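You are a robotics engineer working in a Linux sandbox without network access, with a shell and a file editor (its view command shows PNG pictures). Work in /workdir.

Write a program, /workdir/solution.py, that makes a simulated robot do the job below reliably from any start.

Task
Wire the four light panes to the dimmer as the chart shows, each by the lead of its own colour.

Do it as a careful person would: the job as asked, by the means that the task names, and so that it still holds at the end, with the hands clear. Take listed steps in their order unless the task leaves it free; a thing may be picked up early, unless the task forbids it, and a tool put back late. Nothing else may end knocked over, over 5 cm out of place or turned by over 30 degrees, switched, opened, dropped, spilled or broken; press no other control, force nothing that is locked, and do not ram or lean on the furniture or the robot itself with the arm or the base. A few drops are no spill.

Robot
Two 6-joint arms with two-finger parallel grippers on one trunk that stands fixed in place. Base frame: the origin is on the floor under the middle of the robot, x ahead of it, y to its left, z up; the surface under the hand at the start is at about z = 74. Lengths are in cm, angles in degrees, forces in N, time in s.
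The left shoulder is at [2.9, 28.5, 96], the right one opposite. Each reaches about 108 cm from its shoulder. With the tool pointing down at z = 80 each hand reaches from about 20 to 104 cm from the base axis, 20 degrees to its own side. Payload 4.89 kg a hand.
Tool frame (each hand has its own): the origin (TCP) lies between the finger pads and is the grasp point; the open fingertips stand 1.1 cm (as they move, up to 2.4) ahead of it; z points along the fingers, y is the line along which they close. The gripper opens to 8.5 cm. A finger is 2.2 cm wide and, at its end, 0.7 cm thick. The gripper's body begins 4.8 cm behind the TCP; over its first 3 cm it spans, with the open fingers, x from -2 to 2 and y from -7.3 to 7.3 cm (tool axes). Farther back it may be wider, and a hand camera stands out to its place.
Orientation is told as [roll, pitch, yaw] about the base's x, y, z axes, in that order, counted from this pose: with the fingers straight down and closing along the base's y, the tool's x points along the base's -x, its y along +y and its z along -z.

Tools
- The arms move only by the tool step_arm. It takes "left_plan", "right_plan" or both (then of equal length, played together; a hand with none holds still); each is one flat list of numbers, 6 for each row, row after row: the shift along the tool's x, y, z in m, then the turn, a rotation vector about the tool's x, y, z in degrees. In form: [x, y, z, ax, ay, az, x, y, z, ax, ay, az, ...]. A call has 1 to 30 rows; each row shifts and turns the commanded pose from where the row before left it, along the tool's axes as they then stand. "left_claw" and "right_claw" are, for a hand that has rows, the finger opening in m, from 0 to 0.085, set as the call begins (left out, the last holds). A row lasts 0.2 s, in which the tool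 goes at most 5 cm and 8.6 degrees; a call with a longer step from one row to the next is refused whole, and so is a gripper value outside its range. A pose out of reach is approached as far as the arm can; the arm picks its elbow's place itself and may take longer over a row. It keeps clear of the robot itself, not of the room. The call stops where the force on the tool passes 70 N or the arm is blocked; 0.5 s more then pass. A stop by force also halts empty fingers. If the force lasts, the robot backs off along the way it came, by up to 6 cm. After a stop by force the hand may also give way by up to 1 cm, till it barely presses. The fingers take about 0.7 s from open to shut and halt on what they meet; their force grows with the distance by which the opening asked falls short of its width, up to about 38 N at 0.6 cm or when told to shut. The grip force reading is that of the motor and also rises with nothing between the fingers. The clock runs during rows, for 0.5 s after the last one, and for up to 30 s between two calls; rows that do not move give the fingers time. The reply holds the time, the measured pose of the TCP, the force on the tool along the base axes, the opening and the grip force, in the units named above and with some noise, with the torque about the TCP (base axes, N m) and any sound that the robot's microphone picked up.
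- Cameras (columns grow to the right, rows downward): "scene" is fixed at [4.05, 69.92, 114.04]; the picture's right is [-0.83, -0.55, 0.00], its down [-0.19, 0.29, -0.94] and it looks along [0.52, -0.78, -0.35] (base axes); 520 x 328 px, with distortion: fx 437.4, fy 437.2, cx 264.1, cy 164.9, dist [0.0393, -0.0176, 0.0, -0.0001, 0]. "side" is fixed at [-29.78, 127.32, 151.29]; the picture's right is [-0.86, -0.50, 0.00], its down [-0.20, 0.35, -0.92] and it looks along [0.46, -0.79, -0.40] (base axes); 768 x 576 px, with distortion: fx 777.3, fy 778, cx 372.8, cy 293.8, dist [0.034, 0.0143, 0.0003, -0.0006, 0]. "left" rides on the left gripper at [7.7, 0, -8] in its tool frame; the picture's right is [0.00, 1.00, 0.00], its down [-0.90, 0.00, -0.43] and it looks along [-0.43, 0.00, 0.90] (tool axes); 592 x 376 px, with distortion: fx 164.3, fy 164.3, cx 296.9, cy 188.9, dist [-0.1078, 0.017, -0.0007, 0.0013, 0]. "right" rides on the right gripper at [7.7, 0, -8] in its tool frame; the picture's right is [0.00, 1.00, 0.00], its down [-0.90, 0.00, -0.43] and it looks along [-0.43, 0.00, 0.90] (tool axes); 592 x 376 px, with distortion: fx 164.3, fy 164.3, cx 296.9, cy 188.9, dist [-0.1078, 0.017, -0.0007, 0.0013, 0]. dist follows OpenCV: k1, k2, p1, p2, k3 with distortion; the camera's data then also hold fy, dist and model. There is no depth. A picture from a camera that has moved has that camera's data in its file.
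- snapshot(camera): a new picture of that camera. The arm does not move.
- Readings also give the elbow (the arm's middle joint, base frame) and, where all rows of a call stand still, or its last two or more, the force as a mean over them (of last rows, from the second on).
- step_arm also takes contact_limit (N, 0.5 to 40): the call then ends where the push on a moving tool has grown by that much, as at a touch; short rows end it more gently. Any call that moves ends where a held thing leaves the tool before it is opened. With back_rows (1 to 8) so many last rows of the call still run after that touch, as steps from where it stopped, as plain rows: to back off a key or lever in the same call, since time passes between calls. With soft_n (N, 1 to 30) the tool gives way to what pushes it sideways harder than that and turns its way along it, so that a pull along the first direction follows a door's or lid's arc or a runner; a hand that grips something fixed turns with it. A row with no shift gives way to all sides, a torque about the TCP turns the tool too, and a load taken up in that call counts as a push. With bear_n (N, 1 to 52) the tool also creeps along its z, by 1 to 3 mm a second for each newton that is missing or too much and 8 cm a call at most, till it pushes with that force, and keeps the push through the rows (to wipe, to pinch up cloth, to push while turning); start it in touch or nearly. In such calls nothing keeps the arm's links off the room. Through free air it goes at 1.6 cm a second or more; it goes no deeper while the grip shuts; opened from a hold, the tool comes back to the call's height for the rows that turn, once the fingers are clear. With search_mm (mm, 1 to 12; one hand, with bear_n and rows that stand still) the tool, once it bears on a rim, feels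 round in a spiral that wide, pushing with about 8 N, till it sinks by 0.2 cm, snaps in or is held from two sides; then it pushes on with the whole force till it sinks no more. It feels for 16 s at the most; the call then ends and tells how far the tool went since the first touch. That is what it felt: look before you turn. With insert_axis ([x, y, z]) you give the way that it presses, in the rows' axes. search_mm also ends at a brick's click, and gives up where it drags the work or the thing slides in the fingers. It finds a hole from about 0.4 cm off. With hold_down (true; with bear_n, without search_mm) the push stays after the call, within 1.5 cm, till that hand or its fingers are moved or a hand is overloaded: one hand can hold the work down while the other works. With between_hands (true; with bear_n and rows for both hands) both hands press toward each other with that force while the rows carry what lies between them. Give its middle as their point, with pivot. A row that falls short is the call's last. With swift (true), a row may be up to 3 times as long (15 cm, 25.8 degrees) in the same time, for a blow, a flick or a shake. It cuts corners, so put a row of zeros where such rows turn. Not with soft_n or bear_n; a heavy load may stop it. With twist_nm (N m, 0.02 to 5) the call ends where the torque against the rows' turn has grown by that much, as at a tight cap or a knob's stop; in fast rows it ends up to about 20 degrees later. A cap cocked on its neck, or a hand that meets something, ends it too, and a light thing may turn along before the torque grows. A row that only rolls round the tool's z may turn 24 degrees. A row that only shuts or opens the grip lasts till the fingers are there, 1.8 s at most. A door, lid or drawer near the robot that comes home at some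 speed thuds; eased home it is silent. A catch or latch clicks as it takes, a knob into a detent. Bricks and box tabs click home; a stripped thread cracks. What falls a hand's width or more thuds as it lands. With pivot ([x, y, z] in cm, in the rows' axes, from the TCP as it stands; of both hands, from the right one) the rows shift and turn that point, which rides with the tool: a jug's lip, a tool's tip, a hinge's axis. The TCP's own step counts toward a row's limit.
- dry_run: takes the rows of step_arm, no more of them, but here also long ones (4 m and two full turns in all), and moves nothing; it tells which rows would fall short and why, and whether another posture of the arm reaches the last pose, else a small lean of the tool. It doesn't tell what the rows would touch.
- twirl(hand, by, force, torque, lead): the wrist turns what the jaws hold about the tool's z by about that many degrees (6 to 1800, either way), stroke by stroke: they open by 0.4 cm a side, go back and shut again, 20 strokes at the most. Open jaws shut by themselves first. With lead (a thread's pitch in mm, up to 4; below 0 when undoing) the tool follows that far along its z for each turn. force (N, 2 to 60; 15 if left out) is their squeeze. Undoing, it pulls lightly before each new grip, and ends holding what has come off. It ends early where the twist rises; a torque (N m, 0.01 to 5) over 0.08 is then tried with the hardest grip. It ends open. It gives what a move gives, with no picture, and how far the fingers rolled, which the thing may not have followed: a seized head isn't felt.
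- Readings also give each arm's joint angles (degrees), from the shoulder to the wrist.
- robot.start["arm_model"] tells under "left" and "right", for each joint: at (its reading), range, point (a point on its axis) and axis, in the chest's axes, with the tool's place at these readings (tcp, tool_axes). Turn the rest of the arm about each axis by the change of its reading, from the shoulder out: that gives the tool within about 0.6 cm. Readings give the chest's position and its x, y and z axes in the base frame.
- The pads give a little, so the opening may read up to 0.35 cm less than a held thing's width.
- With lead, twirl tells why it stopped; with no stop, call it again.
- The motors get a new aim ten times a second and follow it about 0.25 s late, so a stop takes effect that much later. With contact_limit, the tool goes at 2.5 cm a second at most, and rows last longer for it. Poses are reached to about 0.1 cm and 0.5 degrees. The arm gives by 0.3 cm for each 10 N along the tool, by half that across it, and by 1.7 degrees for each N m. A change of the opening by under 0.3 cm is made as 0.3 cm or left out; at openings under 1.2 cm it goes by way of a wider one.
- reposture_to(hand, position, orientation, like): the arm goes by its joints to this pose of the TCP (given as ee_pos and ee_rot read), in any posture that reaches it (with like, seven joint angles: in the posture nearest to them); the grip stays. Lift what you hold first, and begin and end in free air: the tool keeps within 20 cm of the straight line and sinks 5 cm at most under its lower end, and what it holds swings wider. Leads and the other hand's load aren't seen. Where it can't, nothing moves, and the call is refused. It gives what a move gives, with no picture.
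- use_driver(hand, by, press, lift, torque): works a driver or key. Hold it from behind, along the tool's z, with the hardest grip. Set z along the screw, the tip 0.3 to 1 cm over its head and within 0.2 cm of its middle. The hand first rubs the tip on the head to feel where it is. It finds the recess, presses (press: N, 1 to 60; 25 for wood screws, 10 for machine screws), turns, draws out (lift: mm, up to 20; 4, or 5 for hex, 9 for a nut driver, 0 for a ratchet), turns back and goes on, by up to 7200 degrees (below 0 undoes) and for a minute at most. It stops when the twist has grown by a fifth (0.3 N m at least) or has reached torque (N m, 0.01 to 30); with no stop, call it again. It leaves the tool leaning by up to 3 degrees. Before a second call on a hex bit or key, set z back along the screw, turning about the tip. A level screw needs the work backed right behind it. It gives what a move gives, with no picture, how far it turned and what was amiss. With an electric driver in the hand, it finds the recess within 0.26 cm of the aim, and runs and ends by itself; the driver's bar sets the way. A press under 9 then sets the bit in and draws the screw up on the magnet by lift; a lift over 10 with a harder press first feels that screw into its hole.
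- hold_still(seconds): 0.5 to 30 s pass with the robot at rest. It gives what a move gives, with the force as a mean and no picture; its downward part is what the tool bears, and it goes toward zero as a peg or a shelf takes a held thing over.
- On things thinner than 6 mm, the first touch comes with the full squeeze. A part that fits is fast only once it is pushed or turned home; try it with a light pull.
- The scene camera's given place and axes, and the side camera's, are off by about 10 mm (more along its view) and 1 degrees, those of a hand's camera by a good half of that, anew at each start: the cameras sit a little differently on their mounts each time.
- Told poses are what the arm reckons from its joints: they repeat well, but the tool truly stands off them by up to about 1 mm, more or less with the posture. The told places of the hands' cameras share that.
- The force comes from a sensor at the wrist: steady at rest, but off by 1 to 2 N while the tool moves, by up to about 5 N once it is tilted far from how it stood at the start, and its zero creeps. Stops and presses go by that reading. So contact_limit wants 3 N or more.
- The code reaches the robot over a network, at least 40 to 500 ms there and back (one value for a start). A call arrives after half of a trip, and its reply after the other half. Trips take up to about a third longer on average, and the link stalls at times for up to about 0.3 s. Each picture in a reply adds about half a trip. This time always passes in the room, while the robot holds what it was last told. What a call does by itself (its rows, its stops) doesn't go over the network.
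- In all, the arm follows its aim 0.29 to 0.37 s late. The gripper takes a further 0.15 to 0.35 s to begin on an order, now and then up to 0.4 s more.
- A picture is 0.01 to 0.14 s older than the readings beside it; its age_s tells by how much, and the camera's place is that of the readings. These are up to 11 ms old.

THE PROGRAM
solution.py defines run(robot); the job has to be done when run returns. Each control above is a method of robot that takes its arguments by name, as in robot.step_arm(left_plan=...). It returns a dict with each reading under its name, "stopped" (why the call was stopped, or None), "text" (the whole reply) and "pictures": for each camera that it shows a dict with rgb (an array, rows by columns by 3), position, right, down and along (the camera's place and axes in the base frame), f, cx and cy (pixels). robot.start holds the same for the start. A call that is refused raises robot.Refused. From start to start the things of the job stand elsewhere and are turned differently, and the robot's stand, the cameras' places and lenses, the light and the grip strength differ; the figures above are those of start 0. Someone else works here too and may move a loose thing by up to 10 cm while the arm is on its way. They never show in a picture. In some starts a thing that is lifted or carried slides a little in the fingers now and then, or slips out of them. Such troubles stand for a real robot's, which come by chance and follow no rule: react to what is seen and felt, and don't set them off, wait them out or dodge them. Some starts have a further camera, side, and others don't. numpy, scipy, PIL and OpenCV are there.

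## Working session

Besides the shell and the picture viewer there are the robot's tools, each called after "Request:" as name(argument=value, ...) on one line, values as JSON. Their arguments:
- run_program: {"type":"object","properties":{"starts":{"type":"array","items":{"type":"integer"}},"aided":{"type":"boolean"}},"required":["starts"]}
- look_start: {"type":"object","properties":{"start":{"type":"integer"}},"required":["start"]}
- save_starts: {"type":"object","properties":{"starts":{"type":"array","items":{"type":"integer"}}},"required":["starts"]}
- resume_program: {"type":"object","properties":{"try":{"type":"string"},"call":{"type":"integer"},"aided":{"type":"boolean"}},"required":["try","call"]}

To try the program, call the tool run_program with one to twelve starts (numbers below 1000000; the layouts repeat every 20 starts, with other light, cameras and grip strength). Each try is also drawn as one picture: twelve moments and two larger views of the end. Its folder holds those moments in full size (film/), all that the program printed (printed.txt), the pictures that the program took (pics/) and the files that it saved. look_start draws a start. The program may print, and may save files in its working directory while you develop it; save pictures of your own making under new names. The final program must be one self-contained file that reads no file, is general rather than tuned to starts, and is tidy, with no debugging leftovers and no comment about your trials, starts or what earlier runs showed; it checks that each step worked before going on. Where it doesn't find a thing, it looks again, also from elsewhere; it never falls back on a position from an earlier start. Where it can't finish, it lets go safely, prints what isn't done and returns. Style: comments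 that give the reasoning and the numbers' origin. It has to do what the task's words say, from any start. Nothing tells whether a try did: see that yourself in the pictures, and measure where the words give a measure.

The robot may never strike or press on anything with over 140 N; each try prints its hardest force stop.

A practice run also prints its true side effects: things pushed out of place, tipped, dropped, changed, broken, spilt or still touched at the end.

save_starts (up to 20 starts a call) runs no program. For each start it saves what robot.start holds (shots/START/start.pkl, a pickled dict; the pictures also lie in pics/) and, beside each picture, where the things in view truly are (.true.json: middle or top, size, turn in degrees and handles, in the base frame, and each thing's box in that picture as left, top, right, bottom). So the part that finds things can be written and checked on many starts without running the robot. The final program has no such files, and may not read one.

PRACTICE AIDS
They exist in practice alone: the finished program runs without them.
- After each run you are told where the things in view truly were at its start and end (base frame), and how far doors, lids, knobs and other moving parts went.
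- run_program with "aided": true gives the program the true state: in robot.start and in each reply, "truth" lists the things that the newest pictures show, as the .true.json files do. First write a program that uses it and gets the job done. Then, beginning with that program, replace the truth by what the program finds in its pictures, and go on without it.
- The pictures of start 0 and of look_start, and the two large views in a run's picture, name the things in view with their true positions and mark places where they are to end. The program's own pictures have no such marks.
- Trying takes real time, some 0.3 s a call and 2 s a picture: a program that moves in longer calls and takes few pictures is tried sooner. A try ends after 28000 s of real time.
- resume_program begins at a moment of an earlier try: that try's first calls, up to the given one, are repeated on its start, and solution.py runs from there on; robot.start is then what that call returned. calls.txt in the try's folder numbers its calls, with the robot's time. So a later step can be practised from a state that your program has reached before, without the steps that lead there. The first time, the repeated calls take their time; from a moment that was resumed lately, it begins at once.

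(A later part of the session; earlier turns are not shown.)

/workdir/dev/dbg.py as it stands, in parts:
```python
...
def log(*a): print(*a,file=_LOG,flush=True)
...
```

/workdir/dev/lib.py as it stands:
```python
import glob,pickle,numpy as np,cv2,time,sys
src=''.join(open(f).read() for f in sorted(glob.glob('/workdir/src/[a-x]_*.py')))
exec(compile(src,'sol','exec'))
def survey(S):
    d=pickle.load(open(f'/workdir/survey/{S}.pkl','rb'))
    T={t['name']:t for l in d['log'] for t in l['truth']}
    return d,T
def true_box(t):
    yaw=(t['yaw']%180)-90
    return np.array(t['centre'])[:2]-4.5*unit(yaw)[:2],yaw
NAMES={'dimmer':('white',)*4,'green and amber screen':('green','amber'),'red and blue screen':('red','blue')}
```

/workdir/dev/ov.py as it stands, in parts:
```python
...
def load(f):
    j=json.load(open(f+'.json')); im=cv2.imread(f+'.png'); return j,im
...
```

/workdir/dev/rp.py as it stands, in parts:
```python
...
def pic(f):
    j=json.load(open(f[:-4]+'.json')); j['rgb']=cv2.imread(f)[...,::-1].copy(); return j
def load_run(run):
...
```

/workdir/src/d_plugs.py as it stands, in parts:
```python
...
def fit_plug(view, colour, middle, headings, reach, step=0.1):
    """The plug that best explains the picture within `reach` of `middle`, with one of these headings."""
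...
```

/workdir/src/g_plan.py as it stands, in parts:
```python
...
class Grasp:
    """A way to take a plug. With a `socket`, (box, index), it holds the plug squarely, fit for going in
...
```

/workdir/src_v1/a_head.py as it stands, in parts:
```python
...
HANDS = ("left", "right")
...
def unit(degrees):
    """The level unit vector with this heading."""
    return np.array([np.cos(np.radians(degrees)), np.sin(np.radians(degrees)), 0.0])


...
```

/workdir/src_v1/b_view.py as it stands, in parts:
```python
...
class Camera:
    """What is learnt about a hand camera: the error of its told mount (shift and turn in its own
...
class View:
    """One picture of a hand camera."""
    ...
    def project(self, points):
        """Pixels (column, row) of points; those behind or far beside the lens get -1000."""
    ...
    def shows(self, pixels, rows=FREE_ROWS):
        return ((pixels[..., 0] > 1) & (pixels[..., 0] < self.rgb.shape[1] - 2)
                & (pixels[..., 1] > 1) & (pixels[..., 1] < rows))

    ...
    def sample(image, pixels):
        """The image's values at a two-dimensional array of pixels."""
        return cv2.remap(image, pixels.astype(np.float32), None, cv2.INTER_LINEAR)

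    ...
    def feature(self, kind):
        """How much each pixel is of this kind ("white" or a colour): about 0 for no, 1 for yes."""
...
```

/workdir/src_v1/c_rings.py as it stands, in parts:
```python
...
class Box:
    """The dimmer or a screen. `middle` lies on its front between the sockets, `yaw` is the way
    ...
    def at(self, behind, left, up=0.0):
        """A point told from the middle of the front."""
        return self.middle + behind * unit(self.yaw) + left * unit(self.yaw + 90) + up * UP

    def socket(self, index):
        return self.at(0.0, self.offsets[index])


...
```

View /tmp/a.png

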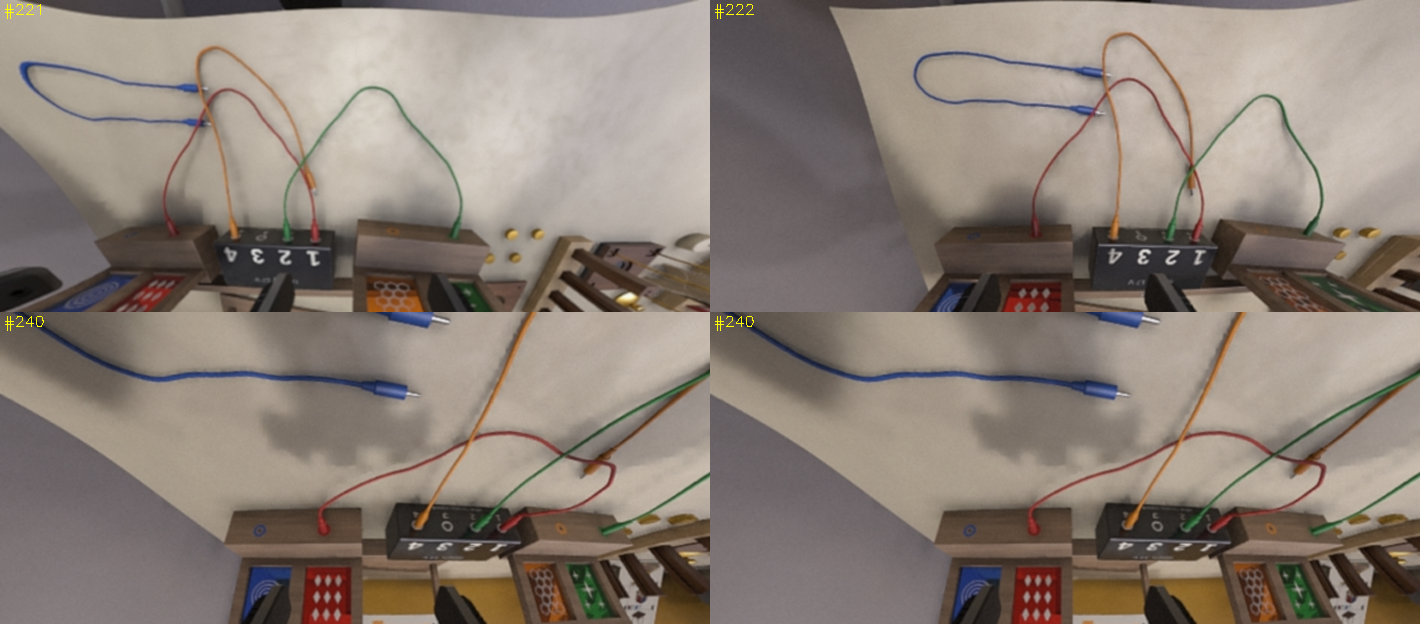

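```bash
cd /workdir; cat > dev/takes.py <<'E'
import re,sys,glob
for f in sorted(sum((glob.glob(f'/workdir/runs/{a}*/log.txt') for a in sys.argv[1:]),[])):
    out=[]
    for blk in open(f).read().split('> take ')[1:]:
        blk=blk.split('> look_over')[0]
        g=re.match(r'\(Grasp\((\w)\w+ (\w+) \[(.*?)\] h(\S+) s(\S+) to=(None|\(.*?\)) \[(.*?)\] \[(.*?)\] o(\S+?)\)',blk)
        c=re.search(r'#(\d+)',blk); aims=re.findall(r'< aim Grasp.*? s(\S+) to',blk); t=re.search(r'TROUBLE in \w+ : (.{0,28})',blk)
        gap=re.findall(r'g(\S+) \{\'(?:left|right)_claw\': 0.0\}',blk.split('> plug_in')[0].split('> put_down')[0])
        rough=g[6]=='None'
        if t or rough or min(map(float,aims+[g[5]]))<.86:
            out.append(f"#{c[1] if c else ''}{'R' if rough else 'S'} {g[2]} {g[5]}>{'>'.join(aims)} g{gap[-1] if gap else ''}"+(f' !{t[1]}' if t else ''))
        else: out.append('.')
    print(f.split('/')[-2][4:],' '.join(o if o=='.' else '['+o+']' for o in out))
E
python dev/takes.py 016 | cut -c1-700
```

```text
start1 . . . . . [#221S green 0.85>0.66>0.71 g0.32 !the fingers shut to 0.32 cm,] [#239S amber 0.98>0.99>0.99 g1.08 !the plug did not latch] . [#331R green 0.83>0.67 g0.32 !the fingers shut to 0.32 cm,] [#347S green 0.84>0.77>0.76 g0.36 !the fingers shut to 0.36 cm,] . [#401R green 0.83>0.76 g0.29 !the fingers shut to 0.29 cm,] [#417S green 0.83>0.69>0.68 g0.36 !the fingers shut to 0.36 cm,] [#435R green 0.81>0.70 g0.29 !the fingers shut to 0.29 cm,] [#451R green 0.84>0.75 g0.29 !the fingers shut to 0.29 cm,] [#467R green 0.83>0.79 g0.29 !the fingers shut to 0.29 cm,] [#523R green 0.72> g0.0 !the plug is not where it was]
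start2 . . . . . . . .
start3 . . . . . [#223S amber 0.88>0.73>0.72 g1.08 !the right hand did not arriv] . . [#316R amber 0.97>0.98 g0.0] .
start5 . [#80R red 0.98>0.94 g0.0] . . . . . [#276S green 0.97>0.93>0.93 g0.0 !the fingers did not get down] . [#328R green 0.97>0.96 g0.0] .
start6 . . [#117S green 0.98> g0.0 !the plug cannot be taken squ] . . . [#241R green 0.93>0.98 g0.0] . [#352S blue 0.71> g0.0 !the plug is not where it was]
start7 . [#78R red 0.97>0.98 g0.0] . . [#172R green 0.98>0.98 g0.0] . . . . .
```

```bash
cd /workdir/dev; python - <<'E'
from lib import *
C=pickle.load(open('cal.pkl','rb'))
for S in range(20):
    d,T=survey(S); M,bs=C[S]
    cams={h:Camera() for h in HANDS}
    for h in HANDS: cams[h].mount[:]=M[h]
    V=[View(l['pic'],cams[l['hand']]) for l in d['log'][:2]]
    out=[]
    for v,ys in ((V[0],(20,5)),(V[1],(-5,-20))):
      for y in ys:
        xs=np.arange(16,36,.1); P=np.array([[[x,y+dy,74] for x in xs] for dy in np.arange(-3,3,.5)]); px=v.project(P)
        w=np.median(v.sample(v.feature('white'),px),0); ok=v.shows(px).all(0); g=np.where(ok[4:]&ok[:-4],w[4:]-w[:-4],0); out.append(f'{xs[2+g.argmax()]:.1f}')
    v=V[1]; ys=np.arange(-70,-25,.1); P=np.array([[[x,y,74] for y in ys] for x in np.arange(34,42,.5)]); px=v.project(P); w=np.median(v.sample(v.feature('white'),px),0); ok=v.shows(px).all(0); g=np.where(ok[4:]&ok[:-4],w[4:]-w[:-4],0)
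    pl=[t['centre'][0] for l in d['log'] for t in l['truth'] if 'plug' in t['name']]
    print(S,'edge',out,'right',round(ys[2+g.argmax()],1),'dimmer',np.round(bs[0][1][:2],1),'min plug x',min(pl))
E
```

```text
0 edge ['27.6', '27.6', '27.6', '27.6'] right -45.8 dimmer [59.6 -0.4] min plug x 34.2
1 edge ['22.8', '22.7', '35.6', '35.1'] right -45.7 dimmer [55.4 -0.2] min plug x 29.0
2 edge ['34.9', '33.5', '22.6', '22.6'] right -45.9 dimmer [53.   0.7] min plug x 28.5
3 edge ['22.7', '22.6', '22.9', '35.2'] right -46.2 dimmer [54.1 -0.4] min plug x 31.0
4 edge ['32.5', '22.9', '33.7', '34.1'] right -45.9 dimmer [56.   0.4] min plug x 29.8
5 edge ['22.5', '22.5', '22.6', '22.7'] right -45.9 dimmer [56.5  0. ] min plug x 25.8
6 edge ['27.6', '27.6', '27.6', '27.6'] right -45.8 dimmer [57.8  0.7] min plug x 34.6
7 edge ['31.7', '24.4', '22.6', '22.6'] right -45.9 dimmer [54.8 -0.6] min plug x 28.0
8 edge ['28.7', '28.0', '22.8', '22.9'] right -45.8 dimmer [54.7  0.6] min plug x 27.0
9 edge ['30.5', '28.1', '25.7', '31.1'] right -45.7 dimmer [55.2 -0.3] min plug x 26.9
10 edge ['22.6', '22.6', '32.3', '34.7'] right -45.9 dimmer [54.8 -0.8] min plug x 25.7
11 edge ['35.7', '23.0', '22.8', '22.9'] right -50.9 dimmer [55.2 -5.3] min plug x 29.4
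12 edge ['29.9', '22.8', '32.8', '34.6'] right -45.8 dimmer [53.6  0.8] min plug x 27.7
13 edge ['24.3', '26.4', '34.2', '33.6'] right -55.7 dimmer [55.2 -9.6] min plug x 29.0
14 edge ['27.6', '27.6', '27.6', '27.6'] right -45.7 dimmer [60.2 -0.3] min plug x 32.8
15 edge ['22.6', '22.6', '22.6', '22.6'] right -45.9 dimmer [54.1  0.3] min plug x 30.8
16 edge ['27.7', '27.7', '27.6', '27.6'] right -45.7 dimmer [58.8  0.9] min plug x 33.4
17 edge ['34.0', '28.0', '32.0', '27.9'] right -45.9 dimmer [54.8  0.4] min plug x 32.7
18 edge ['33.8', '28.0', '22.8', '35.3'] right -45.9 dimmer [55.   0.9] min plug x 26.6
19 edge ['22.5', '22.5', '33.6', '33.0'] right -42.3 dimmer [54.3 -5.6] min plug x 28.4
```

```bash
cd /workdir/dev; cat > cache.py <<'E'
# cache.py runs...: pickles the calibrated look_overs of runs (without pictures) for quick tests
exec(open('/workdir/dev/rp.py').read())
for run in sys.argv[1:]:
    out=[]
    for views,boxes in load_run(run):
        out.append(([(v.file,v.call,v.camera.mount.copy(),v.camera.white) for v in views],[(b.kinds,b.middle,b.yaw,b.plugged) for b in boxes]))
    pickle.dump(out,open(f'/workdir/runs/{run}/looks.pkl','wb')); print(run,len(out),flush=True)
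E
cat >> rp.py <<'E'
def looks(run):
    for vs,bs,*rest in pickle.load(open(f'/workdir/runs/{run}/looks.pkl','rb')):
        views=[]
        for f,call,mount,white in vs:
            c=Camera(); c.mount[:]=mount; c.white=white; v=View(pic(f),c); v.call=call; views.append(v)
        boxes=[]
        for k,m,y,pl in bs: b=Box(k,m,y); b.plugged=dict(pl); boxes.append(b)
        yield (views,boxes,*rest)
E
(python cache.py 016_start1 016_start2 016_start3 015_start2 015_start6 & python cache.py 016_start5 016_start6 016_start7 015_start3 015_start7; wait)
cat > t9.py <<'E'
exec(open('/workdir/dev/rp.py').read())
def standout(view,box,index,colour):
    # profile of the plug's width along the axis
    out,aside=np.meshgrid(np.arange(1.0,5.6,.1),np.arange(-1.0,1.01,.1),indexing='ij')
    pts=box.socket(index)-out[...,None]*unit(box.yaw)+aside[...,None]*unit(box.yaw+90)
    return view.sample(view.feature(colour),view.project(pts)).sum(1)*.1
res=[]
for run in sys.argv[1:]:
    for views,boxes in looks(run):
        for b in boxes:
            for i,c in b.plugged.items():
                r=[]
                for v in views[2:]:
                    p=fit_plug(v,c,b.at(-1.8,b.offsets[i]),[b.yaw],1.0,.05); r+=[(b.socket(i)-p.middle)@unit(b.yaw)-1.3,p.score]
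                res.append((run,v.call,b.kinds[0],c,*np.round(r,2)))
import collections
G=collections.defaultdict(list)
for r in res: G[r[0][-7:],r[2],r[3]].append(r[4:])
for k,v in G.items(): v=np.array(v); print(*k,len(v),v.min(0),v.max(0))
E
python t9.py 016_start6 016_start3 016_start5
```

```text
016_start5 12
016_start1 23
016_start6 23
016_start2 9
016_start7 11
016_start3 11
015_start3 16
015_start2 17
015_start7 15
015_start6 23
_start6 white red 22 [-0.2   0.89 -0.5   0.07] [0.2  0.95 0.2  0.93]
_start6 green green 21 [0.55 0.59 0.7  0.81] [1.5  0.97 0.9  0.91]
_start6 green amber 19 [-0.5   0.71 -0.45  0.86] [-0.4   0.86 -0.15  0.93]
_start6 white amber 18 [-0.5   0.18 -0.35  0.2 ] [1.5  0.94 1.5  0.95]
_start6 red red 17 [-0.5   0.83 -0.5   0.85] [-0.3   0.95 -0.15  0.95]
_start6 white green 15 [-0.25  0.93 -0.45  0.92] [0.1  0.97 0.15 0.97]
_start3 white red 10 [-0.4   0.92 -0.5   0.9 ] [-0.05  0.93  0.05  0.93]
_start3 white green 9 [-0.45  0.93 -0.5   0.93] [-0.2   0.95 -0.05  0.95]
_start3 red red 8 [-0.4   0.87 -0.5   0.85] [-0.2   0.91 -0.35  0.89]
_start3 green green 7 [-0.25  0.96 -0.05  0.87] [-0.15  0.97  0.1   0.9 ]
_start3 white amber 6 [-0.45  0.9  -0.3   0.9 ] [-0.15  0.92  0.    0.92]
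_start3 red blue 4 [-0.25  0.97 -0.25  0.98] [-0.2   0.99 -0.2   0.98]
_start3 white blue 3 [-0.25  0.92 -0.15  0.93] [-0.25  0.94 -0.05  0.95]
_start3 green amber 1 [-0.5   0.77 -0.45  0.89] [-0.5   0.77 -0.45  0.89]
_start5 red red 11 [-0.35  0.84 -0.5   0.87] [-0.2   0.92 -0.4   0.93]
_start5 white red 9 [-0.    0.9  -0.2   0.89] [ 0.05  0.92 -0.05  0.92]
_start5 white green 8 [-0.1   0.93 -0.15  0.93] [-0.05  0.94 -0.05  0.95]
_start5 green amber 7 [-0.5   0.67 -0.5   0.78] [-0.5  0.7 -0.5  0.8]
_start5 red blue 6 [-0.25  0.97 -0.25  0.97] [-0.1   0.98 -0.25  0.98]
_start5 white amber 5 [ 0.15  0.88 -0.05  0.89] [0.2  0.89 0.05 0.9 ]
_start5 white blue 3 [-0.05  0.93 -0.1   0.93] [-0.    0.94 -0.1   0.93]
_start5 green green 1 [-0.15  0.96 -0.15  0.92] [-0.15  0.96 -0.15  0.92]
```

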